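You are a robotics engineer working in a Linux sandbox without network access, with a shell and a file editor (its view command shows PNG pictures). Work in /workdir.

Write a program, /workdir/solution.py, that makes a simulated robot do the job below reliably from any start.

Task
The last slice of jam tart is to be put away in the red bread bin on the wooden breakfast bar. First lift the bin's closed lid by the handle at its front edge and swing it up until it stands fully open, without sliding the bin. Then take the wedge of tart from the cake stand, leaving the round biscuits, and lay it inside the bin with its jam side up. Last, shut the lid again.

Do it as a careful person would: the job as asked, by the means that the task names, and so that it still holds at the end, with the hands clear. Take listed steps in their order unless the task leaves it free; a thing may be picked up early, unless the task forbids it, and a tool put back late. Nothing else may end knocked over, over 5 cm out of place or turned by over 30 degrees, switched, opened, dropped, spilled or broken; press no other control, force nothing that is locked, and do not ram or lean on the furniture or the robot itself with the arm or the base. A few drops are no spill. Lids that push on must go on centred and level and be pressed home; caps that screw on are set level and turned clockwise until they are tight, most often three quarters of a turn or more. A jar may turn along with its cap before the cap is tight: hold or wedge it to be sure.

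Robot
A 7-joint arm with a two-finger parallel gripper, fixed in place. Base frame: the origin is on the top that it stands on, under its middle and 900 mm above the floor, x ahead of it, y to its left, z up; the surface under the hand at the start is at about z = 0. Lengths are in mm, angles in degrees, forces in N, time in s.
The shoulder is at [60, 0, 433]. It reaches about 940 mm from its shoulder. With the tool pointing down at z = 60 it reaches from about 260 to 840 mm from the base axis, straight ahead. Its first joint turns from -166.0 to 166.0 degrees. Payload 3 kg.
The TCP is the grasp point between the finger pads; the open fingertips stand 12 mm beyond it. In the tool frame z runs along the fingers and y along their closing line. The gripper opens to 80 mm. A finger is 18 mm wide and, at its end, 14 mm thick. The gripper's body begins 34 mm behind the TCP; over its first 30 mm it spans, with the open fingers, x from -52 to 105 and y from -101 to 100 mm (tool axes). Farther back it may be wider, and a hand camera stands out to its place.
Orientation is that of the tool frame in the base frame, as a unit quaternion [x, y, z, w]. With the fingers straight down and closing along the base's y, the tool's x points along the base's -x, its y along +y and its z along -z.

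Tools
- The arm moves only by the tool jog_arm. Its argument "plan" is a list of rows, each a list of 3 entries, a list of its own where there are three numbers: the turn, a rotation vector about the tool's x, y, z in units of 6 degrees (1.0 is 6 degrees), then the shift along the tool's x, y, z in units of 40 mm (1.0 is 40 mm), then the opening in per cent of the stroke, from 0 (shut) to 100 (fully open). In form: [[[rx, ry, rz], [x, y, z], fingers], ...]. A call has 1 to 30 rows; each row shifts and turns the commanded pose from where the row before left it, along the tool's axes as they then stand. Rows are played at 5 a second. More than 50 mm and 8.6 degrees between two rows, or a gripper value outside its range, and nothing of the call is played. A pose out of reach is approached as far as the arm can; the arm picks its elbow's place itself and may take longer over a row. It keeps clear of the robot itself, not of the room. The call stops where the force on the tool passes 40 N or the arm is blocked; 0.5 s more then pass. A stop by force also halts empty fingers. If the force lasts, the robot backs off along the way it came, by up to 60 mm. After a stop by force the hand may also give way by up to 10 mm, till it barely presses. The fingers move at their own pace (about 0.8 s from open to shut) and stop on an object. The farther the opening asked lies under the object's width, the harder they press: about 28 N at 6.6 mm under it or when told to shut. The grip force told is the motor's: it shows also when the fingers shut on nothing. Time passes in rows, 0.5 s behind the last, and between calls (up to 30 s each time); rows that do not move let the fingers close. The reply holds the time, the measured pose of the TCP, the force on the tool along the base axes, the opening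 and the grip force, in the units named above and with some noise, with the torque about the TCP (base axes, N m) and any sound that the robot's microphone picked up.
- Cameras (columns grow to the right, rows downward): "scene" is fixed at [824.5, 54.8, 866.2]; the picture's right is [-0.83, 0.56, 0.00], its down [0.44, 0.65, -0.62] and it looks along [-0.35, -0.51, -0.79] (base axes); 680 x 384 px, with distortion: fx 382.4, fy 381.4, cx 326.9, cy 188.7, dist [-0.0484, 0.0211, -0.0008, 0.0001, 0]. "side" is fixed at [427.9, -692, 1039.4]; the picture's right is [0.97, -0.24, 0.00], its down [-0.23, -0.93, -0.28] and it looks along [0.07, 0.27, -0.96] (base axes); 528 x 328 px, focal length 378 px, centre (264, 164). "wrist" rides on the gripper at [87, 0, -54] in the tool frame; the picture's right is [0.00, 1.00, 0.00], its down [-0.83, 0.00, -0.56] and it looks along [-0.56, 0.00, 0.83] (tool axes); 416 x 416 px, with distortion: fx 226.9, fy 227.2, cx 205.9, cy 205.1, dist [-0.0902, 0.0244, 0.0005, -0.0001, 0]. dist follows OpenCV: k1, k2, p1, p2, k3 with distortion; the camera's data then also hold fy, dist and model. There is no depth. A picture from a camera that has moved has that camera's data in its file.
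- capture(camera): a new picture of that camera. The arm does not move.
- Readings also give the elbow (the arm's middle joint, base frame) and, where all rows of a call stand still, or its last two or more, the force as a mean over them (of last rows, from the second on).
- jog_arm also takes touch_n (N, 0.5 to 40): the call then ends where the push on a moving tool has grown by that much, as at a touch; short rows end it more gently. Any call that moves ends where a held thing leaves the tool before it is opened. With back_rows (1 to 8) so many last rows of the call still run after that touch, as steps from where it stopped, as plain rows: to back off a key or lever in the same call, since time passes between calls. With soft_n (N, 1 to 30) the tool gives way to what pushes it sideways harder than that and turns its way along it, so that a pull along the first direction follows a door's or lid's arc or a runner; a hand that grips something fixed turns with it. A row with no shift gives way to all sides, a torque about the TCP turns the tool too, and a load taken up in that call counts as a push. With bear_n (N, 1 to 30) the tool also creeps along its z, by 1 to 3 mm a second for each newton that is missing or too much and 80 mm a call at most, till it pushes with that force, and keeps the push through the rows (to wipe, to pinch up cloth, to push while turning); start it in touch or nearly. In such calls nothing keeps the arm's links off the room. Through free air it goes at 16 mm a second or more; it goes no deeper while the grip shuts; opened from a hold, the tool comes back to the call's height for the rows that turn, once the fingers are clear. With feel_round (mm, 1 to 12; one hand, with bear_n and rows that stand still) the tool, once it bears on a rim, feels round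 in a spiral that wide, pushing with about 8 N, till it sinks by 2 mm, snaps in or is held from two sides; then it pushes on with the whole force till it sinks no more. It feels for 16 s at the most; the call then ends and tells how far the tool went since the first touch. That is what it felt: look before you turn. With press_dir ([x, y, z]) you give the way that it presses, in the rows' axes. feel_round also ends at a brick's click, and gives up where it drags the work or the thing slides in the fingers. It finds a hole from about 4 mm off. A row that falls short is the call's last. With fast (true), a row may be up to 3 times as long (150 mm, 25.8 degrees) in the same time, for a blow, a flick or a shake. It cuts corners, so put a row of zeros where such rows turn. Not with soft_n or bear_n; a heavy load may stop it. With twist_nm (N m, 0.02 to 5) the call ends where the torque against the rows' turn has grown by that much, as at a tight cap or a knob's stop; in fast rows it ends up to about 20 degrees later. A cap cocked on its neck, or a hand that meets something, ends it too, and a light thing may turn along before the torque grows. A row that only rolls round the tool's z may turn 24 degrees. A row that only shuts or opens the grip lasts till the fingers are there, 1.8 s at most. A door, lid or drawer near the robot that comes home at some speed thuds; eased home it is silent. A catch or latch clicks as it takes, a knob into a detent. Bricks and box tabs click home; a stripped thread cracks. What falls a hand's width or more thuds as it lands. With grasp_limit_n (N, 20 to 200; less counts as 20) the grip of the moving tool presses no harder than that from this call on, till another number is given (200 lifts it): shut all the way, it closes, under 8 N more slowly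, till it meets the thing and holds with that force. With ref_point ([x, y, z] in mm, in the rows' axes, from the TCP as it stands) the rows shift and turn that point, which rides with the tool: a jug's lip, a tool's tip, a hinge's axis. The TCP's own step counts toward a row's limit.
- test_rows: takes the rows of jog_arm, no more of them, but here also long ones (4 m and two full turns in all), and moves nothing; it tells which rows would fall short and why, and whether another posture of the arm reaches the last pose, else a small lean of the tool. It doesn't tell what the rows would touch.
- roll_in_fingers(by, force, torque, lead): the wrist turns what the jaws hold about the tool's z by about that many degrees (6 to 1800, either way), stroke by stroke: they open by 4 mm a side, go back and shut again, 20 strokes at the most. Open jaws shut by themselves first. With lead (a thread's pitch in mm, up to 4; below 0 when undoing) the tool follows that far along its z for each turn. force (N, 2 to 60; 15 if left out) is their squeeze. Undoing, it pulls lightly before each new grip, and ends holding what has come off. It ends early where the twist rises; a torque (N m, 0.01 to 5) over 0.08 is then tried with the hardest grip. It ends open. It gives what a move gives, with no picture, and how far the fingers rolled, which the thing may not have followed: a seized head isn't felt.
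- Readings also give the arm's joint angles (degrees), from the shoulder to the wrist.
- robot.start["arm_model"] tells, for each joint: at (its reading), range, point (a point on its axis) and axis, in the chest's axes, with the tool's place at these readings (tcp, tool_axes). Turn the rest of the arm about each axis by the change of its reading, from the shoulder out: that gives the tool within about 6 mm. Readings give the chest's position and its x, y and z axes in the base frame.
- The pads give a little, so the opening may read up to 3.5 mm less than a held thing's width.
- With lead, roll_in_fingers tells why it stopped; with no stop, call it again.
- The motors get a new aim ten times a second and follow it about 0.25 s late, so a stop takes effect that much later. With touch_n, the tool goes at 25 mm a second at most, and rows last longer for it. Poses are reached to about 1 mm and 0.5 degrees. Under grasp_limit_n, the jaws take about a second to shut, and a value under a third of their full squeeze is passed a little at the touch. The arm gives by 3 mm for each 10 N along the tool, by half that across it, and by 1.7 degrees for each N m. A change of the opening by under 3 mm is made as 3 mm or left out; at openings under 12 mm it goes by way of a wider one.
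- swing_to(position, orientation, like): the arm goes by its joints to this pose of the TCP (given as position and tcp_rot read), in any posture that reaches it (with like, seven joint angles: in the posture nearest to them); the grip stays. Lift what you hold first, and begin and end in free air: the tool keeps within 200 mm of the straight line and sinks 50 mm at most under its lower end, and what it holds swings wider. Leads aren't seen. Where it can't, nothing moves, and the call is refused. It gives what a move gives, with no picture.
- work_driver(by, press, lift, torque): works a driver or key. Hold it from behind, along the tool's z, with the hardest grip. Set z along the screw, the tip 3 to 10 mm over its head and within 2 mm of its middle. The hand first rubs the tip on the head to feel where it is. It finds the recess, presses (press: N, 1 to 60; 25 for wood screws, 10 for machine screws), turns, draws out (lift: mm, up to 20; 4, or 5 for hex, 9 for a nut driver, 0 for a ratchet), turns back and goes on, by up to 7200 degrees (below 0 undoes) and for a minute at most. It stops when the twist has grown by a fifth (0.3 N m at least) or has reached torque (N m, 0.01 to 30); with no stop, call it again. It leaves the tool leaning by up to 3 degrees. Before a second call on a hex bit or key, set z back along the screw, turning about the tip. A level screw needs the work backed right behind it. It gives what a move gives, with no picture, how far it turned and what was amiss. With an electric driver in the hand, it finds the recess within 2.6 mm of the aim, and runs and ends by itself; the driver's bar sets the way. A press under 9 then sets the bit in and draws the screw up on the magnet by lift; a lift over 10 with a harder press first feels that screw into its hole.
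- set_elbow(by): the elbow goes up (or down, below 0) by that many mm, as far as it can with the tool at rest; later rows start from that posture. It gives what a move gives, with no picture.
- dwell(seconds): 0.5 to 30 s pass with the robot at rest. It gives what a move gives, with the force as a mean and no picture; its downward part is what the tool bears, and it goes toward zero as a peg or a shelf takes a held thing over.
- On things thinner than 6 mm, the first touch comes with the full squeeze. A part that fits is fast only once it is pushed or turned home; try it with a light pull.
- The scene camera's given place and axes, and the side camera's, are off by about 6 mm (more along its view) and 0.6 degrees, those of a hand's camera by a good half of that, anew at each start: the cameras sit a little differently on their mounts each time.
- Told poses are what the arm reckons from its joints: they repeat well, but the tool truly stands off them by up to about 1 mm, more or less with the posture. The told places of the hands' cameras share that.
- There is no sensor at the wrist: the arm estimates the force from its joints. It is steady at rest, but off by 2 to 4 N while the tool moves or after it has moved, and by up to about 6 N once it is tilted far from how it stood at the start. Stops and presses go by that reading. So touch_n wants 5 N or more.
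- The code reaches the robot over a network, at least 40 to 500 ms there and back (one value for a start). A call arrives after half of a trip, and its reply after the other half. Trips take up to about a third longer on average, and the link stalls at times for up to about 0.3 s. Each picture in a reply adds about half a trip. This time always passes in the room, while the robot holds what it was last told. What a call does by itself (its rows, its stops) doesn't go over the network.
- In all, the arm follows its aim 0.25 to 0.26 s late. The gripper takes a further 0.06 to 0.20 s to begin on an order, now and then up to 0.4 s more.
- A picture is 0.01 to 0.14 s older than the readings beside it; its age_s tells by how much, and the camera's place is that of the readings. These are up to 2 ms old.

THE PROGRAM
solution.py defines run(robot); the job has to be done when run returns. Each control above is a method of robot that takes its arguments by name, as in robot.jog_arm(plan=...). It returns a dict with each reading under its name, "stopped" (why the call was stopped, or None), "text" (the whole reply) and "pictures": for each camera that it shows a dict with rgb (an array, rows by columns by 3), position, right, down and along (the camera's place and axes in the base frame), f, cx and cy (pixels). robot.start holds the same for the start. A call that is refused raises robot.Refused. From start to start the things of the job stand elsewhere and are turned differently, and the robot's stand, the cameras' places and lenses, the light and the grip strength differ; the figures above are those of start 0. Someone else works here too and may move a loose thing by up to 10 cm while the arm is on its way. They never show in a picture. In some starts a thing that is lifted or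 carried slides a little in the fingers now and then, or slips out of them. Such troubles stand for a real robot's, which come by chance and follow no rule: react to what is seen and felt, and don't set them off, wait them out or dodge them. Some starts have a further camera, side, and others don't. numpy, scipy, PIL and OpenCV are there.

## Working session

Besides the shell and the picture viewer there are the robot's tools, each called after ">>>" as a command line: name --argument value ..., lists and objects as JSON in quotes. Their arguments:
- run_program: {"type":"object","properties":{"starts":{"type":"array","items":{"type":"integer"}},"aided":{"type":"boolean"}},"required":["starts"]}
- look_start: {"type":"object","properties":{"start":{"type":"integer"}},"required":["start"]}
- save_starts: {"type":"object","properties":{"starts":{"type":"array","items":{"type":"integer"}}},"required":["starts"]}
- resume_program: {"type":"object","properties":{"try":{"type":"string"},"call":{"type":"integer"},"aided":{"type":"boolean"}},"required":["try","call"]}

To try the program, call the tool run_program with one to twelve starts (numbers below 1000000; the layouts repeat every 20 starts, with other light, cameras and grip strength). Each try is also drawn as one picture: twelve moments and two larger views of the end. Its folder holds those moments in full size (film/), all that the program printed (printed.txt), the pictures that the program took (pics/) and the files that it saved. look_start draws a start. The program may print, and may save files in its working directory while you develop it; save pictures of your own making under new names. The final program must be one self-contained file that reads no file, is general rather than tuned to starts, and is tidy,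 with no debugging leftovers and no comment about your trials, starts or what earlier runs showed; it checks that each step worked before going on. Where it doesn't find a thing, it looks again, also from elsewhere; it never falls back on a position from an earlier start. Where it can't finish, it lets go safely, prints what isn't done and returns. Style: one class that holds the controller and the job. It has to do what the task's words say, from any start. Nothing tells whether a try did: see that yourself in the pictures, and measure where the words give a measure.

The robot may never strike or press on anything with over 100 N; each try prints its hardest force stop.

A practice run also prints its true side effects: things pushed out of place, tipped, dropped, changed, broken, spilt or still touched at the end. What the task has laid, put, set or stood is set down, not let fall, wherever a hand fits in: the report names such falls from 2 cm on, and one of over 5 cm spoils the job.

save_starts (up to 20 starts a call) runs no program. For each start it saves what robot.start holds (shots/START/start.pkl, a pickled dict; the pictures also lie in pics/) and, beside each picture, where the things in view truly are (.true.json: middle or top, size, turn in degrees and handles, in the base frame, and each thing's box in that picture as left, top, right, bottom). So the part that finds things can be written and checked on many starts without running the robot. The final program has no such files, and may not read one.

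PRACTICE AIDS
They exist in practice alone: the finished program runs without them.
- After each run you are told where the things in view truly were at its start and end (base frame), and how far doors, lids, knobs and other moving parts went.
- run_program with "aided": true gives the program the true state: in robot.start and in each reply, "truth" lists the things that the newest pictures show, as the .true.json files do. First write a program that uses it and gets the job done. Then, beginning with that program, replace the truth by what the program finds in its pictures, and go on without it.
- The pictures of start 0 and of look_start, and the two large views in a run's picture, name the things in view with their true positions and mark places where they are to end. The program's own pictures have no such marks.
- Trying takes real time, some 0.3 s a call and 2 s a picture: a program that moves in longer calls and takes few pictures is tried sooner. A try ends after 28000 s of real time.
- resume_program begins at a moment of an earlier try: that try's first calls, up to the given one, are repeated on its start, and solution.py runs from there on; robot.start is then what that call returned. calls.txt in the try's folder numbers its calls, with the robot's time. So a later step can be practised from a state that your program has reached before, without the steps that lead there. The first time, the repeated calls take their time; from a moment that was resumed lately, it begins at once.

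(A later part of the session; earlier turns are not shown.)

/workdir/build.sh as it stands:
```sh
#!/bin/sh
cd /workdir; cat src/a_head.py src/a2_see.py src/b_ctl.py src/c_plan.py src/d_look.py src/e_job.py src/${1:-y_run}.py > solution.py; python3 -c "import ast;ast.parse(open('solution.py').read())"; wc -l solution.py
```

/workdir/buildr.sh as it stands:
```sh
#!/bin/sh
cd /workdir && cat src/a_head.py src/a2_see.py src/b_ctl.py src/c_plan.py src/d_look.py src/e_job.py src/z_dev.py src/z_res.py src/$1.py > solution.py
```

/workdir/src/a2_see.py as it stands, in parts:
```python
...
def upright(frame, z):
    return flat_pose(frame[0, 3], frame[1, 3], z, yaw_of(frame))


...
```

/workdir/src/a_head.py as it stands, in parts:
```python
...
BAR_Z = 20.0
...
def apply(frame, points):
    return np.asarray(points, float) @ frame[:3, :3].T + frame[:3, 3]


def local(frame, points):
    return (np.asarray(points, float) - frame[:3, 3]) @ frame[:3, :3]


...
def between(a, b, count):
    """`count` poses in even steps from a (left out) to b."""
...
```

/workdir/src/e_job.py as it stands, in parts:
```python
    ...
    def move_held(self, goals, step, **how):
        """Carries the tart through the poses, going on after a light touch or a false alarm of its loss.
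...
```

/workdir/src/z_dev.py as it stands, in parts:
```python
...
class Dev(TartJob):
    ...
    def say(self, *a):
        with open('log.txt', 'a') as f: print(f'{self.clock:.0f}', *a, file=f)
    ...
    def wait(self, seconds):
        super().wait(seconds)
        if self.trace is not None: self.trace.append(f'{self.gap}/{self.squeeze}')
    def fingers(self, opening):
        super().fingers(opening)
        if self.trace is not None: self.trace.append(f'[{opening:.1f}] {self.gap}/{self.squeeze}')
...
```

```bash
cd /workdir && cat buildx.sh; for f in src/x_base.py src/x5.py src/x6.py src/x7.py; do echo "## $f"; cat $f; done; cat dev/ends.sh
```

```text
#!/bin/sh
cd /workdir && cat src/a_head.py src/a2_see.py src/b_ctl.py src/c_plan.py src/d_look.py src/e_job.py src/x_base.py src/$1.py > solution.py
## src/x_base.py


np.set_printoptions(precision=1, suppress=True, linewidth=200)
SK = flat_pose(0, 1.55, 0, -1.9)
class Ex(TartJob):
    truth = {}
    def note(self, reply):
        super().note(reply); self.clock = reply.get('clock', 0); self.reply = reply
        for t in reply.get('truth', []): self.truth[t['name']] = t
    def say(self, *a):
        with open('log.txt', 'a') as f: print(*a, file=f)
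    def tart_true(self):
        t = self.truth['jam tart slice']; return flat_pose(*t['centre'][:2], t['foot_top_z'][0], t['yaw']) @ SK
    def refresh(self):
        for t in self.robot.capture(camera='wrist').get('truth', []): self.truth[t['name']] = t
    def arrive(self, lean=0, pinch=13, flip=1):
        self.survey(with_stand=True); self.find_tart(); self.refresh()
        g = tart_grip(flip, lean, pinch); T = self.tart_true()
        self.take_up([(1, 0, [shifted(T @ g, 90 * UP), T @ g])])
        self.seat(lean, pinch, flip, (50, 25, 0))
    def seat(self, lean=0, pinch=13, flip=1, heights=(0,)):
        g = tart_grip(flip, lean, pinch); self.opening = tart_width(pinch) + 7
        for h in heights:
            self.refresh(); T = self.tart_true(); T[2, 3] = 100
            self.glide([shifted(T @ g, h * UP)], step=12)
        self.W = tart_width(pinch + local(T, self.tool[:3, 3])[0] - g[0, 3])
    def f(self): return f"{self.gap}/{self.squeeze}{'!' if self.stopped else ''}"
## src/x5.py
def run(robot):
    j = Ex(robot); j.survey(with_stand=True); j.study_bin(); j.find_tart(); j.refresh()
    lean = 12
    g = tart_grip(1, lean, 13); T = j.tart_true()
    j.take_up([(1, 0, [shifted(T @ g, 90 * UP), T @ g])])
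    def st():
        j.refresh(); t = j.truth['jam tart slice']; return f"{local(j.tart_true(), j.tool[:3, 3])} t{t['tilt']}"
    for k, s in enumerate((1.5, 1.5, 2.5, 2.5, 3.5, 3.5)):
        g = tart_grip(1, (12, 0)[k % 2], 13)
        j.refresh(); T = j.tart_true(); T[2, 3] = 100
        j.glide([shifted(T @ g, 23 * UP)], step=12); j.fingers(tart_width(13) - s); out = [j.f()]
        j.wait(0.5); out.append(j.f()); j.opening = j.gap - 0.3 if 0 else j.opening
        for h in (16, 13, 10, 5, 0.5):
            j.glide([shifted(T @ g, h * UP)], step=1.5); out.append(j.f() + f'z{j.force[2]:.0f}')
        j.wait(0.5); out.append(j.f()); out.append(st())
        j.glide([shifted(j.tool, 8 * UP)], step=4); out.append(j.f()); out.append(st())
        j.glide([shifted(j.tool, -8 * UP)], step=4)
        j.say(s, (12, 0)[k % 2], round(j.opening, 1), *out)
        j.fingers(52); j.glide([shifted(j.tool, 30 * UP)])
## src/x6.py
def run(robot):
    j = Ex(robot)
    def rows(*os, dz=0.2, **k):
        j.opening = os[-1]; t = j.clock
        j.note(robot.jog_arm(plan=[[[0,0,0],[0,0,-dz/40*(-1)**i],o/0.8] for i, o in enumerate(os)], **k)); return f'{j.f()}({j.clock-t:.1f}s)'
    j.fingers(80)
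    j.survey(with_stand=True); j.study_bin(); j.find_tart(); j.refresh(); flip = 1
    g = tart_grip(1, 12, 13); T = j.tart_true()
    flip = j.take_up([(f, 0, [shifted(T @ tart_grip(f, 0, 13), h * UP) for h in (90, 0)]) for f in (1, -1)]); j.seat(0, 13, flip, heights=(50, 50, 25, 25, 25, 0))
    for k in range(18):
        s = (2.5, 3.5, 4.5)[k % 3]; d = 1.7; lean = (12, 0)[k // 3 % 2]
        j.seat(lean * flip, 13, flip, heights=(2, 0.5)); a = round(j.W - s); out = [rows(a, a + d, a + d, a + d)]
        F = []
        for i in range(5):
            j.wait(0.5); F.append(j.squeeze)
        j.say(s, lean, f'{j.W-a:.1f}', a, *out, f'end {j.gap - a:+.1f} F {np.median(F):.1f} max {max(F)}')
        j.fingers(j.W + 6)
    j.glide([shifted(j.tool, 40 * UP)])
## src/x7.py
D = 1.3
def wscale(v,guess):
    f=lambda x,v: np.linalg.inv(v['eye'])@guess@nudge(np.r_[x[:3],0,0,x[3]])@np.diag([1,1+x[4],1,1])
    g=lambda v,seen: outline(TART_MODELS[True],2.5,v,np.linalg.inv(v['eye'])@guess)
    val,sh=fit_edges([v],'yellow',g,f,np.array([3,3,0.3,2,0.1]),(5,3,2,2)); return round(val[4]*42.5, 1)
def run(robot):
    j = Ex(robot)
    def rows(*os, dz=0.2, **k):
        j.opening = os[-1]; t = j.clock
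        j.note(robot.jog_arm(plan=[[[0,0,0],[0,0,-dz/40*(-1)**i],o/0.8] for i, o in enumerate(os)], **k)); return f'{j.f()}'
    j.fingers(80)
    j.survey(with_stand=True); j.study_bin(); j.find_tart(); j.refresh(); flip = 1
    g = tart_grip(1, 12, 13); T = j.tart_true()
    flip = j.take_up([(f, 0, [shifted(T @ tart_grip(f, 0, 13), h * UP) for h in (90, 0)]) for f in (1, -1)]); j.seat(0, 13, flip, heights=(50, 50, 25, 25, 25))
    out = [wscale(j.look(), j.tart_true())]; j.seat(0, 13, flip)
    for k in range(16):
        j.seat(0, 13, flip, heights=(0.5,)); a = round(j.W - 2.6); rows(a, a + D, a + D, a + D)
        F = [j.squeeze]
        for i in range(5):
            j.wait(0.5); F.append(j.squeeze)
        out.append(f'{a}{j.gap - a:+.1f}:{np.mean(F[1:]):.1f}' + (f'!{max(F)}' if max(F) > 3 else ''))
        j.fingers(j.gap + 4)
    j.fingers(50); j.glide([shifted(j.tool, 25 * UP)]); j.refresh(); j.say(*out, wscale(j.look(), j.tart_true()))
#!/bin/sh
# usage: ends.sh NNN  -> the last look at the slice before the lid is shut, for each try
cd /workdir; a=""
for d in runs/$1_start*; do n=$(ls $d/pics/*_wrist.png | wc -l); a="$a $(basename $d):$((n-5))"; done
echo $a; python3 dev/strip.py 330 4 $a
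```

```bash
cd /workdir && cat > src/r13.py <<'EOF'
class Drop(Dev):
    dropped = False
    def carry_tart(self, path):
        if self.dropped: return super().carry_tart(path)
        self.dropped = True; taken = np.linalg.inv(path[0]) @ self.tart
        fine = [p for a, b in zip(path[1:6], path[2:7]) for p in between(a, b, 6)]
        fine = [p for p in fine if np.linalg.norm(apply(p @ taken, (13, 0, 0))[:2] - self.stand[:2]) < 178]
        self.move_held(path[1:2], 4) and self.move_held(fine, 12)
        self.fingers(70); self.wait(1.5); self.say('DROPPED', local(self.bin, self.tool[:3, 3]), 'stand', local(self.bin, self.stand))
        self.tart = upright(self.tool @ taken, BAR_Z)
        return False
def run(robot):
    job = Drop(robot)
    try: job.run()
    finally: pickle.dump(job.shots, open('shots.pkl', 'wb'))
EOF
./buildr.sh r13
```

```text
(no output)
```

>>> run_program --starts '[0,2,7,12,13,17]' --aided true

```text
start 0: the program ran to its end; ended at 285 s after 163 calls; force stops 0; side effects: none; picture: runs/083_start0/film.png
truly, at the start (base frame, mm): bread bin lid middle [674.0, -382.0, 136.0], turned to -0.0 degrees (shut 0.0, open 78.0); jam tart slice middle [382.0, -660.0, 109.0], turned -117.0 degrees; bread bin middle [730.0, -417.0, 113.0], turned -122.0 degrees; calculator key 7 middle [293.0, -244.0, 16.0], slid to -0.0 (shut 0.0, open 3.0); calculator key 4 middle [272.0, -231.0, 16.0], slid to -0.0 (shut 0.0, open 3.0); calculator key 8 middle [280.0, -264.0, 16.0], slid to -0.0 (shut 0.0, open 3.0); calculator key 5 middle [259.0, -252.0, 16.0], slid to -0.0 (shut 0.0, open 3.0); calculator key 1 middle [251.0, -218.0, 16.0], slid to -0.0 (shut 0.0, open 3.0); calculator key 9 middle [268.0, -285.0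, 16.0], slid to -0.0 (shut 0.0, open 3.0); calculator key 2 middle [238.0, -239.0, 16.0], slid to -0.0 (shut 0.0, open 3.0); grater presser middle [25.0, -313.0, 196.0], turned to -0.0 degrees (shut 0.0, open 120.0); calculator key 6 middle [247.0, -272.0, 16.0], slid to -0.0 (shut 0.0, open 3.0); calculator clear key middle [230.0, -206.0, 16.0], slid to -0.0 (shut 0.0, open 3.0); calculator divide key middle [256.0, -305.0, 16.0], slid to -0.0 (shut 0.0, open 3.0); calculator middle [262.0, -267.0, 7.0], turned -121.0 degrees; calculator key 3 middle [226.0, -260.0, 16.0], slid to -0.0 (shut 0.0, open 3.0)
truly, at the end (base frame, mm): bread bin lid middle [674.0, -382.0, 136.0], turned to -0.0 degrees (shut 0.0, open 78.0); jam tart slice middle [696.0, -397.0, 39.0], turned -30.0 degrees; bread bin middle [730.0, -417.0, 113.0], turned -122.0 degrees
truly, parts that move: bread bin lid turns from 0 (shut) to 78 (open) degrees: -0 at the start, -0 to 78 on the way, -0 at the end; calculator key 7 slides from 0 (shut) to 3 (open) mm: -0 at the start, -0 to -0 on the way, -0 at the end; calculator key 4 slides from 0 (shut) to 3 (open) mm: -0 at the start, -0 to -0 on the way, -0 at the end; calculator key 8 slides from 0 (shut) to 3 (open) mm: -0 at the start, -0 to -0 on the way, -0 at the end; calculator key 5 slides from 0 (shut) to 3 (open) mm: -0 at the start, -0 to -0 on the way, -0 at the end; calculator key 1 slides from 0 (shut) to 3 (open) mm: -0 at the start, -0 to -0 on the way, -0 at the end; calculator key 9 slides from 0 (shut) to 3 (open) mm: -0 at the start, -0 to -0 on the way, -0 at the end; calculator key 2 slides from 0 (shut) to 3 (open) mm: -0 at the start, -0 to -0 on the way, -0 at the end
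Done: the tart lies in the bin and the lid is shut.

start 2: the program ran to its end; ended at 192 s after 106 calls; force stops 0; side effects: tart slice tipped; tart slice was dropped, not set down; jam tart slice was let fall 9 cm into its place; picture: runs/083_start2/film.png
truly, at the start (base frame, mm): bread bin lid middle [88.0, 744.0, 136.0], turned to -0.0 degrees (shut 0.0, open 78.0); jam tart slice middle [512.0, 713.0, 109.0], turned 5.0 degrees; bread bin middle [85.0, 810.0, 113.0], turned 3.0 degrees; nutcracker lever middle [-287.0, 239.0, 180.0], turned to 0.1 degrees (shut 0.0, open 55.0)
truly, at the end (base frame, mm): bread bin lid middle [78.0, 935.0, 160.0], turned to 78.0 degrees (shut 0.0, open 78.0); jam tart slice middle [400.0, 609.0, 36.0], turned 40.0 degrees; bread bin top [84.0, 819.0, 30.0], turned 3.0 degrees; bread bin middle [85.0, 810.0, 113.0], turned 3.0 degrees; cake stand middle [499.0, 759.0, 63.0], turned -7.0 degrees; hard cheese piece middle [488.0, 391.0, 25.0], turned 5.0 degrees; chocolate chip biscuit middle [499.0, 779.0, 106.0], turned -27.0 degrees; dipped biscuit middle [439.0, 774.0, 106.0], turned -27.0 degrees; hard cheese piece middle [574.0, 381.0, 25.0], turned 4.0 degrees; dipped biscuit middle [462.0, 796.0, 117.0], turned -26.0 degrees; hard cheese piece middle [528.0, 356.0, 25.0], turned 6.0 degrees; olive wood board middle [551.0, 368.0, 7.0], turned -7.0 degrees; cocoa biscuit middle [555.0, 807.0, 106.0], turned -27.0 degrees; hard cheese piece middle [613.0, 346.0, 25.0], turned -28.0 degrees; calculator divide key middle [308.0, 366.0, 16.0], slid to -0.0 (shut 0.0, open 3.0); calculator times key middle [308.0, 341.0, 16.0], slid to -0.0 (shut 0.0, open 3.0)
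truly, parts that move: bread bin lid turns from 0 (shut) to 78 (open) degrees: -0 at the start, -0 to 78 on the way, 78 at the end; nutcracker lever turns from 0 (shut) to 55 (open) degrees: 0.1 at the start, 0.1 to 0.1 on the way, 0.1 at the end; calculator key 7 slides from 0 (shut) to 3 (open) mm: -0 at the start, -0 to -0 on the way, -0 at the end; calculator key 8 slides from 0 (shut) to 3 (open) mm: -0 at the start, -0 to -0 on the way, -0 at the end; calculator key 4 slides from 0 (shut) to 3 (open) mm: -0 at the start, -0 to -0 on the way, -0 at the end; calculator key 9 slides from 0 (shut) to 3 (open) mm: -0 at the start, -0 to -0 on the way, -0 at the end; calculator key 5 slides from 0 (shut) to 3 (open) mm: -0 at the start, -0 to -0 on the way, -0 at the end; calculator divide key slides from 0 (shut) to 3 (open) mm: -0 at the start, -0 to -0 on the way, -0 at the end
Not done: lay the tart in the bin, shut the lid (the tart is nowhere to be seen).

start 7: the program ran to its end; ended at 202 s after 136 calls; force stops 0; side effects: none; picture: runs/083_start7/film.png
truly, at the start (base frame, mm): bread bin lid middle [363.0, 678.0, 136.0], turned to -0.0 degrees (shut 0.0, open 78.0); jam tart slice middle [666.0, 330.0, 109.0], turned -34.0 degrees; bread bin middle [411.0, 724.0, 113.0], turned -46.0 degrees; calculator key 7 middle [369.0, 160.0, 16.0], slid to -0.0 (shut 0.0, open 3.0); calculator key 8 middle [388.0, 145.0, 16.0], slid to -0.0 (shut 0.0, open 3.0); calculator key 9 middle [407.0, 130.0, 16.0], slid to -0.0 (shut 0.0, open 3.0); calculator key 4 middle [354.0, 140.0, 16.0], slid to -0.0 (shut 0.0, open 3.0); calculator key 5 middle [373.0, 126.0, 16.0], slid to -0.0 (shut 0.0, open 3.0); calculator divide key middle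 [426.0, 115.0, 16.0], slid to -0.0 (shut 0.0, open 3.0); calculator key 6 middle [392.0, 111.0, 16.0], slid to -0.0 (shut 0.0, open 3.0); calculator key 1 middle [339.0, 121.0, 16.0], slid to -0.0 (shut 0.0, open 3.0); calculator middle [389.0, 127.0, 7.0], turned -38.0 degrees; calculator times key middle [410.0, 96.0, 16.0], slid to -0.0 (shut 0.0, open 3.0); calculator key 2 middle [358.0, 106.0, 16.0], slid to -0.0 (shut 0.0, open 3.0); calculator key 3 middle [376.0, 92.0, 16.0], slid to -0.0 (shut 0.0, open 3.0); dipped biscuit middle [648.0, 423.0, 106.0], turned -66.0 degrees
truly, at the end (base frame, mm): bread bin lid middle [363.0, 677.0, 136.0], turned to -0.0 degrees (shut 0.0, open 78.0); jam tart slice middle [384.0, 692.0, 39.0], turned 46.0 degrees; bread bin middle [411.0, 723.0, 113.0], turned -46.0 degrees
truly, parts that move: bread bin lid turns from 0 (shut) to 78 (open) degrees: -0 at the start, -0 to 78 on the way, -0 at the end; calculator key 7 slides from 0 (shut) to 3 (open) mm: -0 at the start, -0 to -0 on the way, -0 at the end; calculator key 8 slides from 0 (shut) to 3 (open) mm: -0 at the start, -0 to -0 on the way, -0 at the end; calculator key 9 slides from 0 (shut) to 3 (open) mm: -0 at the start, -0 to -0 on the way, -0 at the end; calculator key 4 slides from 0 (shut) to 3 (open) mm: -0 at the start, -0 to -0 on the way, -0 at the end; calculator key 5 slides from 0 (shut) to 3 (open) mm: -0 at the start, -0 to -0 on the way, -0 at the end; calculator divide key slides from 0 (shut) to 3 (open) mm: -0 at the start, -0 to -0 on the way, -0 at the end; calculator key 6 slides from 0 (shut) to 3 (open) mm: -0 at the start, -0 to -0 on the way, -0 at the end
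Done: the tart lies in the bin and the lid is shut.

start 12: the program ran to its end; ended at 287 s after 174 calls; force stops 0; side effects: none; picture: runs/083_start12/film.png
truly, at the start (base frame, mm): bread bin lid middle [722.0, -427.0, 136.0], turned to -0.0 degrees (shut 0.0, open 78.0); jam tart slice middle [366.0, -719.0, 109.0], turned -126.0 degrees; bread bin middle [767.0, -476.0, 113.0], turned -138.0 degrees; calculator key 7 middle [280.0, -280.0, 16.0], slid to -0.0 (shut 0.0, open 3.0); calculator key 8 middle [264.0, -298.0, 16.0], slid to -0.0 (shut 0.0, open 3.0); calculator key 9 middle [249.0, -317.0, 16.0], slid to -0.0 (shut 0.0, open 3.0); calculator key 4 middle [261.0, -264.0, 16.0], slid to -0.0 (shut 0.0, open 3.0); calculator divide key middle [234.0, -335.0, 16.0], slid to -0.0 (shut 0.0, open 3.0); calculator key 5 middle [245.0, -283.0, 16.0], slid to -0.0 (shut 0.0, open 3.0); calculator key 6 middle [230.0, -301.0, 16.0], slid to -0.0 (shut 0.0, open 3.0); calculator middle [246.0, -299.0, 7.0], turned -130.0 degrees; calculator times key middle [215.0, -320.0, 16.0], slid to -0.0 (shut 0.0, open 3.0); calculator key 1 middle [242.0, -249.0, 16.0], slid to -0.0 (shut 0.0, open 3.0); calculator key 2 middle [227.0, -267.0, 16.0], slid to -0.0 (shut 0.0, open 3.0); calculator key 3 middle [211.0, -286.0, 16.0], slid to -0.0 (shut 0.0, open 3.0); calculator minus key middle [196.0, -304.0, 16.0], slid to -0.0 (shut 0.0, open 3.0)
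truly, at the end (base frame, mm): bread bin lid middle [722.0, -427.0, 136.0], turned to -0.0 degrees (shut 0.0, open 78.0); jam tart slice middle [813.0, -421.0, 39.0], turned -15.0 degrees; bread bin middle [767.0, -476.0, 113.0], turned -138.0 degrees
truly, parts that move: bread bin lid turns from 0 (shut) to 78 (open) degrees: -0 at the start, -0 to 78 on the way, -0 at the end; calculator key 7 slides from 0 (shut) to 3 (open) mm: -0 at the start, -0 to -0 on the way, -0 at the end; calculator key 8 slides from 0 (shut) to 3 (open) mm: -0 at the start, -0 to -0 on the way, -0 at the end; calculator key 9 slides from 0 (shut) to 3 (open) mm: -0 at the start, -0 to -0 on the way, -0 at the end; calculator key 4 slides from 0 (shut) to 3 (open) mm: -0 at the start, -0 to -0 on the way, -0 at the end; calculator divide key slides from 0 (shut) to 3 (open) mm: -0 at the start, -0 to -0 on the way, -0 at the end; calculator key 5 slides from 0 (shut) to 3 (open) mm: -0 at the start, -0 to -0 on the way, -0 at the end; calculator key 6 slides from 0 (shut) to 3 (open) mm: -0 at the start, -0 to -0 on the way, -0 at the end
Done: the tart lies in the bin and the lid is shut.

start 13: the program ran to its end; ended at 555 s after 319 calls; force stops 0; side effects: olive board was pushed out of place; picture: runs/083_start13/film.png
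truly, at the start (base frame, mm): bread bin lid middle [278.0, -295.0, 136.0], turned to -0.0 degrees (shut 0.0, open 78.0); jam tart slice middle [226.0, -711.0, 109.0], turned -78.0 degrees; bread bin middle [345.0, -301.0, 113.0], turned -95.0 degrees; grater presser middle [-228.0, -697.0, 196.0], turned to -0.0 degrees (shut 0.0, open 120.0); calculator key 7 middle [-62.0, -476.0, 16.0], slid to -0.0 (shut 0.0, open 3.0); calculator key 8 middle [-59.0, -499.0, 16.0], slid to -0.0 (shut 0.0, open 3.0); calculator key 4 middle [-86.0, -479.0, 16.0], slid to -0.0 (shut 0.0, open 3.0); calculator key 5 middle [-83.0, -503.0, 16.0], slid to -0.0 (shut 0.0, open 3.0); calculator key 9 middle [-56.0, -523.0, 16.0], slid to -0.0 (shut 0.0, open 3.0); calculator key 1 middle [-111.0, -482.0, 16.0], slid to -0.0 (shut 0.0, open 3.0); calculator key 6 middle [-80.0, -526.0, 16.0], slid to -0.0 (shut 0.0, open 3.0); calculator key 2 middle [-107.0, -506.0, 16.0], slid to -0.0 (shut 0.0, open 3.0); calculator divide key middle [-53.0, -547.0, 16.0], slid to -0.0 (shut 0.0, open 3.0); calculator key 3 middle [-104.0, -530.0, 16.0], slid to -0.0 (shut 0.0, open 3.0); calculator clear key middle [-135.0, -485.0, 16.0], slid to -0.0 (shut 0.0, open 3.0); grater crank middle [-222.0, -681.0, 121.0], turned to -0.0 degrees (shut 0.0, open 360.0)
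truly, at the end (base frame, mm): bread bin lid middle [469.0, -312.0, 160.0], turned to 78.0 degrees (shut 0.0, open 78.0); jam tart slice middle [-15.0, -861.0, 9.0], turned -78.0 degrees; bread bin top [354.0, -301.0, 30.0], turned -95.0 degrees; bread bin middle [345.0, -301.0, 113.0], turned -95.0 degrees; hard cheese piece middle [-64.0, -782.0, 25.0], turned -80.0 degrees; hard cheese piece middle [-79.0, -843.0, 25.0], turned -87.0 degrees; hard cheese piece middle [-102.0, -798.0, 25.0], turned -87.0 degrees; olive wood board middle [-93.0, -821.0, 7.0], turned -98.0 degrees; hard cheese piece middle [-112.0, -881.0, 25.0], turned -118.0 degrees; grater crank middle [-224.0, -680.0, 121.0], turned to -0.0 degrees (shut 0.0, open 360.0); grater presser middle [-230.0, -696.0, 196.0], turned to -0.0 degrees (shut 0.0, open 120.0); orange half middle [-129.0, -986.0, 27.0], turned -90.0 degrees; rotary cheese grater middle [-224.0, -651.0, 99.0], turned -91.0 degrees; juice glass middle [35.0, -1019.0, 48.0], turned -90.0 degrees; orange half middle [-201.0, -986.0, 27.0], turned -90.0 degrees; fruit plate middle [-165.0, -1007.0, 10.0], turned -90.0 degrees
truly, parts that move: bread bin lid turns from 0 (shut) to 78 (open) degrees: -0 at the start, -0 to 78 on the way, 78 at the end; grater presser turns from 0 (shut) to 120 (open) degrees: -0 at the start, -0 to -0 on the way, -0 at the end; calculator key 7 slides from 0 (shut) to 3 (open) mm: -0 at the start, -0 to -0 on the way, -0 at the end; calculator key 8 slides from 0 (shut) to 3 (open) mm: -0 at the start, -0 to -0 on the way, -0 at the end; calculator key 4 slides from 0 (shut) to 3 (open) mm: -0 at the start, -0 to -0 on the way, -0 at the end; calculator key 5 slides from 0 (shut) to 3 (open) mm: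 -0 at the start, -0 to -0 on the way, -0 at the end; calculator key 9 slides from 0 (shut) to 3 (open) mm: -0 at the start, -0 to -0 on the way, -0 at the end; calculator key 1 slides from 0 (shut) to 3 (open) mm: -0 at the start, -0 to -0 on the way, -0 at the end
Not done: lay the tart in the bin, shut the lid (the tart could not be laid in with its jam side up).

start 17: the program ran to its end; ended at 437 s after 298 calls; force stops 0; side effects: tart slice tipped; tart slice was dropped, not set down; picture: runs/083_start17/film.png
truly, at the start (base frame, mm): bread bin lid middle [424.0, 647.0, 136.0], turned to -0.0 degrees (shut 0.0, open 78.0); jam tart slice middle [754.0, 325.0, 109.0], turned -29.0 degrees; bread bin middle [468.0, 697.0, 113.0], turned -41.0 degrees; nutcracker lever middle [-170.0, 390.0, 180.0], turned to 0.1 degrees (shut 0.0, open 55.0)
truly, at the end (base frame, mm): bread bin lid middle [550.0, 790.0, 160.0], turned to 78.0 degrees (shut 0.0, open 78.0); jam tart slice middle [515.0, 301.0, 19.0], turned 86.0 degrees; bread bin middle [468.0, 697.0, 113.0], turned -41.0 degrees; calculator divide key middle [392.0, 158.0, 16.0], slid to -0.0 (shut 0.0, open 3.0); calculator key 9 middle [372.0, 171.0, 16.0], slid to -0.0 (shut 0.0, open 3.0); calculator key 8 middle [352.0, 184.0, 16.0], slid to -0.0 (shut 0.0, open 3.0); calculator key 7 middle [332.0, 197.0, 16.0], slid to -0.0 (shut 0.0, open 3.0); calculator times key middle [379.0, 137.0, 16.0], slid to -0.0 (shut 0.0, open 3.0); calculator middle [354.0, 166.0, 7.0], turned -33.0 degrees; calculator key 6 middle [359.0, 150.0, 16.0], slid to -0.0 (shut 0.0, open 3.0); calculator key 5 middle [339.0, 164.0, 16.0], slid to -0.0 (shut 0.0, open 3.0); calculator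 key 4 middle [319.0, 177.0, 16.0], slid to -0.0 (shut 0.0, open 3.0); calculator minus key middle [365.0, 117.0, 16.0], slid to -0.0 (shut 0.0, open 3.0); calculator key 3 middle [345.0, 130.0, 16.0], slid to -0.0 (shut 0.0, open 3.0); dipped biscuit middle [729.0, 417.0, 106.0], turned -61.0 degrees; calculator key 2 middle [325.0, 143.0, 16.0], slid to -0.0 (shut 0.0, open 3.0)
truly, parts that move: bread bin lid turns from 0 (shut) to 78 (open) degrees: -0 at the start, -0 to 78 on the way, 78 at the end; nutcracker lever turns from 0 (shut) to 55 (open) degrees: 0.1 at the start, 0.1 to 0.1 on the way, 0.1 at the end; calculator key 7 slides from 0 (shut) to 3 (open) mm: -0 at the start, -0 to -0 on the way, -0 at the end; calculator key 8 slides from 0 (shut) to 3 (open) mm: -0 at the start, -0 to -0 on the way, -0 at the end; calculator key 4 slides from 0 (shut) to 3 (open) mm: -0 at the start, -0 to -0 on the way, -0 at the end; calculator key 9 slides from 0 (shut) to 3 (open) mm: -0 at the start, -0 to -0 on the way, -0 at the end; calculator key 5 slides from 0 (shut) to 3 (open) mm: -0 at the start, -0 to -0 on the way, -0 at the end; calculator key 1 slides from 0 (shut) to 3 (open) mm: -0 at the start, -0 to -0 on the way, -0 at the end
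Not done: lay the tart in the bin, shut the lid (the tart could not be laid in with its jam side up).
```

```bash
cd /workdir && ./build.sh; for s in 2 17; do echo "== $s"; sed -n '/DROPPED/,$p' runs/083_start$s/log.txt | grep -v "swing True" | cut -c1-150 | head -48; done
```

```text
1594 solution.py
== 2
73 DROPPED [248.1 276.4 137.1] stand [115.  409.7 100. ]
79 #12 tart False
85 #13 tart False
92 #14 tart False
96 #15 tart False
100 #16 tart False
106 #17 tart False
112 #18 tart False
116 #19 tart False
120 #20 tart False
147 #21 tart False
154 #22 tart False
164 #23 tart False
168 #24 tart False
172 #25 tart False
179 #26 tart False
182 #27 tart False
186 #28 tart False
192 #29 tart False
== 17
77 DROPPED [223.6 314.  134.1] stand [ 91.7 442.9 100. ]
84 #12 tart True sh 0.97 DOWN d [ 52.1 -70.8   0.   85.7] err [ 0.1  0.7 -0.5 -0.7]
94 measured True [247.4 397.5  20. ] head -145 up [0. 0.] true tilt 180 err [ 0.3 -0.1 -0.5 -0.2]
94 NO OPTION move_tart
102 rake [237.4 433.6  38.5] [267.5 321.5  38.5] lean 40
130 #15 tart True sh 0.95 DOWN d [ 58.2 108.8 -20.   -4.7] err [ 19.5   5.4 -20.5   0.1]
139 measured True [271.3 284.5  17.4] head -150 up [-6.  -1.6] true tilt 180 err [ 6.   2.1 -3.1  0.6]
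139 NO OPTION move_tart
145 rake [197.3 261.1  31.6] [241.7 273.   31.6] lean 0
153    stop: stopped in row 4: the force on the tool changed by F [-3.5 -0.7  3. ]
156    stop: stopped in row 9: the force on the tool changed by F [-1.   0.8  0. ]
157    stop: stopped in row 5: the force on the tool changed by F [0.  0.  2.4]
159    stop: stopped in row 5: the force on the tool changed by F [-2.2 -0.9  2.9]
160    stop: stopped in row 3: the force on the tool changed by F [-2.6  0.3 -0.6]
166 #18 tart True sh 0.8 DOWN d [-34.5  13.9  -0.7  -0.3] err [-0.5  5.9  7.5 -7.5]
177 measured True [301.  294.2  10.6] head -142 up [ 12.6 -13.4] true tilt 163 err [ 2.4 -1.9 -1.9  0.5]
185 grip 1.0 0 [112. 140. 290.  56.   0.]
185 #21 tart True sh 0.81 DOWN d [ 0.6 -0.3  0.  -0.2] err [ 3.  -2.2 -1.7  0.4]
186 #22 tart False
186 reach False
193 #23 tart True sh 1.0 DOWN d [-0.4 -0.2 -0.  -0.4] err [ 2.6 -2.4 -1.8 -0. ]
200 measured True [301.5 294.   11.2] head -142 up [ 13.9 -11.2] true tilt 163 err [ 2.1 -1.4 -1.3  0.3]
206 grip 1.0 0 [112. 140. 290.  56.   0.]
206 #26 tart True sh 0.85 DOWN d [-0.2 -0.1 -0.   0.2] err [ 2.  -1.6 -1.3  0.5]
207 #27 tart False
207 reach False
214 #28 tart True sh 1.0 DOWN d [ 0.7 -0.2  0.  -0.2] err [ 2.7 -1.7 -1.1  0.3]
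222 measured True [301.5 294.   11.3] head -142 up [ 13.6 -11.4] true tilt 163 err [ 2.1 -1.4 -1.2  0.4]
226 rake [273.9 316.9  29.9] [296.9 277.   29.9] lean 0
234    stop: stopped in row 26: the force on the tool changed b F [-4.8 -2.1  6.9]
236    stop: stopped in row 3: the force on the tool changed by F [-1.6 -0.6  3. ]
237    stop: stopped in row 3: the force on the tool changed by F [-1.9  0.   2. ]
244 #31 tart True sh 1.0 DOWN d [ 0.1 -0.3 -0.  -0.3] err [ 2.2 -1.6 -1.2  0.2]
251 measured True [301.5 294.   11.1] head -142 up [ 13.5 -11.1] true tilt 163 err [ 2.1 -1.4 -1.4  0.5]
257 grip 1.0 0 [112. 140. 290.  56.   0.]
257 #34 tart True sh 0.82 DOWN d [ 0.3 -0.2  0.  -0.1] err [ 2.4 -1.6 -1.3  0.4]
258 #35 tart False
258 reach False
265 #36 tart True sh 0.99 DOWN d [ 0.2 -0.2 -0.  -0.1] err [ 2.6 -1.7 -1.2  0.3]
272 measured True [301.4 294.   11.3] head -142 up [ 13.5 -11.7] true tilt 163 err [ 2.1 -1.5 -1.2  0.5]
278 grip 1.0 0 [112. 140. 290.  56.   0.]
278 #39 tart True sh 0.83 DOWN d [ 0.2 -0.2 -0.  -0. ] err [ 2.4 -1.7 -1.1  0.4]
279 #40 tart False
279 reach False
286 #41 tart True sh 0.99 DOWN d [-0.1 -0.   0.  -0.3] err [ 2.2 -1.7 -1.1  0.1]
293 measured True [301.6 294.   11.1] head -142 up [ 13.6 -11.4] true tilt 163 err [ 2.1 -1.4 -1.4  0.4]
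298 rake [229.1 269.5  29.6] [273.5 281.4  29.6] lean 0
306    stop: stopped in row 26: the force on the tool changed b F [-5.2 -1.   7.5]
```

```bash
cd /workdir && for s in 13; do echo "== $s"; sed -n '/DROPPED/,$p' runs/083_start$s/log.txt | grep -E "DROPPED|measured|rake|NO OPT|stop|grip|LOST|pinch" | cut -c1-130 | head -50; done;  for s in 0 7 12; do echo "== $s"; sed -n '/DROPPED/,$p' runs/083_start$s/log.txt | grep -E "DROPPED|measured|rake|NO OPT|grip|LOST" | cut -c1-130 | head -14; done
```

```text
== 13
74 DROPPED [230.3 283.1 135.1] stand [ 83.2 395.5 100. ]
88 measured True [258.6 365.7   0. ] head 117 up [0. 0.] true tilt 0 err [-0.1  0.5 -0.5  0.2]
88 NO OPTION move_tart
98 rake [248.2 314.3  18.2] [278.2 426.3  18.2] lean 25
129 measured True [300.4 455.7   0. ] head 113 up [0. 0.] true tilt 0 err [-0.3  0.  -0.5 -0.5]
129 NO OPTION move_tart
137 rake [280.2 410.9  18.2] [301.2 489.1  18.2] lean 25
165 measured True [320.6 520.4   0. ] head 117 up [0. 0.] true tilt 0 err [-0.7 -0.5 -0.5 -0.7]
169 grip 1.0 12 [ 93. 105. 285. 120.   1.]
174    stop: stopped in row 6: the force on the tool changed by F [ 1.4 -0.4  0. ]
175    stop: stopped in row 3: the force on the tool changed by F [-0.6  0.2  1. ]
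193 measured True [320.2 520.7   0. ] head 117 up [0. 0.] true tilt 0 err [-0.2 -0.3 -0.5 -0.7]
196 grip 1.0 12 [ 93. 105. 285. 120.   1.]
201    stop: stopped in row 7: the force on the tool changed by F [-0.1 -1.5  1.2]
202    stop: stopped in row 3: the force on the tool changed by F [ 0.5 -1.6  0.7]
219 measured True [320.4 520.5   0. ] head 117 up [0. 0.] true tilt 0 err [-0.4 -0.4 -0.5 -0.7]
228 rake [272.2 507.7  18.5] [312.1 530.7  18.5] lean 40
239    stop: stopped in row 17: the force on the tool changed b F [ 2.9 -2.  -0.6]
275 measured True [346.5 541.1   0. ] head 108 up [0. 0.] true tilt 0 err [-0.4 -0.3 -0.5 -0. ]
275 NO OPTION move_tart
282 rake [324.2 485.2  18.2] [336.1 529.6  18.2] lean 25
326 measured True [352.2 561.9   0. ] head 103 up [0. 0.] true tilt 0 err [-0.2  0.2 -0.5 -0.3]
326 NO OPTION move_tart
333 rake [349.3 483.7  18.2] [349.3 529.7  18.2] lean 25
359 measured True [352.7 588.    0. ] head 105 up [0. 0.] true tilt 0 err [-0.2 -0.6 -0.5 -0.3]
359 NO OPTION move_tart
368 rake [373.6 510.2  18.5] [361.7 554.6  18.5] lean 40
374    stop: stopped in row 23: the force on the tool changed b F [ 1.4 -3.3  0.3]
376    stop: stopped in row 2: the force on the tool changed by F [ 2.  -3.   0.9]
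390 measured True [352.8 588.    0. ] head 105 up [0. 0.] true tilt 0 err [-0.4 -0.7 -0.5 -0.3]
390 NO OPTION move_tart
400 rake [373.7 510.1  18.5] [361.8 554.5  18.5] lean 40
406    stop: stopped in row 23: the force on the tool changed b F [ 0.3 -2.5  1. ]
408    stop: stopped in row 3: the force on the tool changed by F [ 0.6 -3.6  2.3]
423 measured True [352.9 587.8   0. ] head 105 up [0. 0.] true tilt 0 err [-0.5 -0.8 -0.5 -0.2]
431 rake [373.8 509.9  18.5] [361.9 554.3  18.5] lean 40
438    stop: stopped in row 24: the force on the tool changed b F [ 0.3 -2.5  2.4]
439    stop: stopped in row 3: the force on the tool changed by F [ 2.7 -2.6  2.6]
455 measured True [352.8 587.8   0. ] head 105 up [0. 0.] true tilt 0 err [-0.5 -0.7 -0.5 -0.3]
455 NO OPTION move_tart
466 rake [373.8 509.9  18.5] [361.9 554.3  18.5] lean 40
472    stop: stopped in row 24: the force on the tool changed b F [ 2.  -2.6  3.1]
474    stop: stopped in row 3: the force on the tool changed by F [ 2.  -3.9  2.7]
489 measured True [352.9 587.8   0. ] head 105 up [0. 0.] true tilt 0 err [-0.5 -0.7 -0.5 -0.3]
489 NO OPTION move_tart
498 rake [373.8 509.9  18.5] [361.9 554.4  18.5] lean 40
505    stop: stopped in row 24: the force on the tool changed b F [ 2.4 -2.2  2.9]
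506    stop: stopped in row 3: the force on the tool changed by F [ 1.1 -3.4  4. ]
522 measured True [352.8 587.9   0. ] head 105 up [0. 0.] true tilt 0 err [-0.4 -0.6 -0.5 -0.5]
530 rake [373.7 510.1  18.5] [361.8 554.5  18.5] lean 40
== 0
78 DROPPED [277.8 227.6 134.9] stand [165.9 375.7 100. ]
99 measured True [293.1 273.7  20. ] head -177 up [0. 0.] true tilt 0 err [ 0.1  0.1 -0.5  0.2]
99 NO OPTION move_tart
109 rake [290.6 312.2  38.5] [269.6 234.   38.5] lean 40
148 measured True [270.2 198.9  20. ] head 180 up [0. 0.] true tilt 0 err [-0.3 -0.3 -0.5  0.2]
148 NO OPTION move_tart
159 rake [257.2 249.8  38.1] [257.2 168.8  38.1] lean 50
196 measured True [265.4 133.   20. ] head -165 up [0. 0.] true tilt 0 err [-0.3 -0.7 -0.5  0.4]
204 grip 1.0 12 [-15.  85. 245.  56.   0.]
== 7
91 DROPPED [228.  312.  134.5] stand [ 92.3 436.5 100. ]
110 measured True [283.4 315.3   9.9] head 173 up [11.4  1.1] true tilt 11 err [ 0.3  1.  -0.6 -0.3]
117 grip 1.0 12 [  7.  85. 290.  56.   0.]
== 12
85 DROPPED [222.9 313.2 139.2] stand [ 92.1 440.2 100. ]
140 measured False [325.7 313.6  10. ] head 141 up [0. 0.] true tilt 92 err [ -3.   -5.2  -8.5 -32.2]
199 measured True [334.4 278.6  10.6] head -176 up [11.1 -1.9] true tilt 11 err [-0.  -0.7  0.1  0.2]
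206 grip 1.0 12 [ 26. 105. 245.  56.   0.]
```

```bash
cd /workdir && cat dev/strip.py; ls runs/083_start2/pics | head -60 | tr '\n' ' '; python3 dev/strip.py 300 5 083_start2:10-19; cp /tmp/v.png /tmp/v1.png; python3 dev/strip.py 330 4 083_start17:16-21 083_start13:10-11
```

```text
import glob,cv2,numpy as np,sys
size,cols=int(sys.argv[1]),int(sys.argv[2]); ims=[]
for a in sys.argv[3:]:
    run,r=a.split(':'); P=sorted(glob.glob(f'/workdir/runs/{run}/pics/*wrist.png'))
    idx=range(*map(int,r.split('-'))) if '-' in r else map(int,r.split(','))
    for i in idx:
        im=cv2.resize(cv2.imread(P[i])[:380,18:398],(size,size),interpolation=cv2.INTER_AREA); cv2.putText(im,f'{run[-3:]}#{i}',(2,12),0,0.45,(0,255,255),1); ims.append(im)
while len(ims)%cols: ims.append(ims[0]*0)
cv2.imwrite('/tmp/v.png',np.vstack([np.hstack(ims[i:i+cols]) for i in range(0,len(ims),cols)]))
000_scene.json 000_scene.png 000_side.json 000_side.png 000_wrist.json 000_wrist.png 001_scene.json 001_scene.png 002_wrist.json 002_wrist.png 003_side.json 003_side.png 007_wrist.json 007_wrist.png 013_wrist.json 013_wrist.png 015_wrist.json 015_wrist.png 033_wrist.json 033_wrist.png 041_wrist.json 041_wrist.png 044_wrist.json 044_wrist.png 047_wrist.json 047_wrist.png 049_wrist.json 049_wrist.png 051_wrist.json 051_wrist.png 071_wrist.json 071_wrist.png 075_wrist.json 075_wrist.png 080_wrist.json 080_wrist.png 083_wrist.json 083_wrist.png 085_wrist.json 085_wrist.png 089_wrist.json 089_wrist.png 093_wrist.json 093_wrist.png 096_wrist.json 096_wrist.png 098_wrist.json 098_wrist.png 101_wrist.json 101_wrist.png 105_wrist.json 105_wrist.png 112_wrist.json 112_wrist.png 115_wrist.json 115_wrist.png 117_wrist.json 117_wrist.png 122_wrist.json 122_wrist.png 
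```

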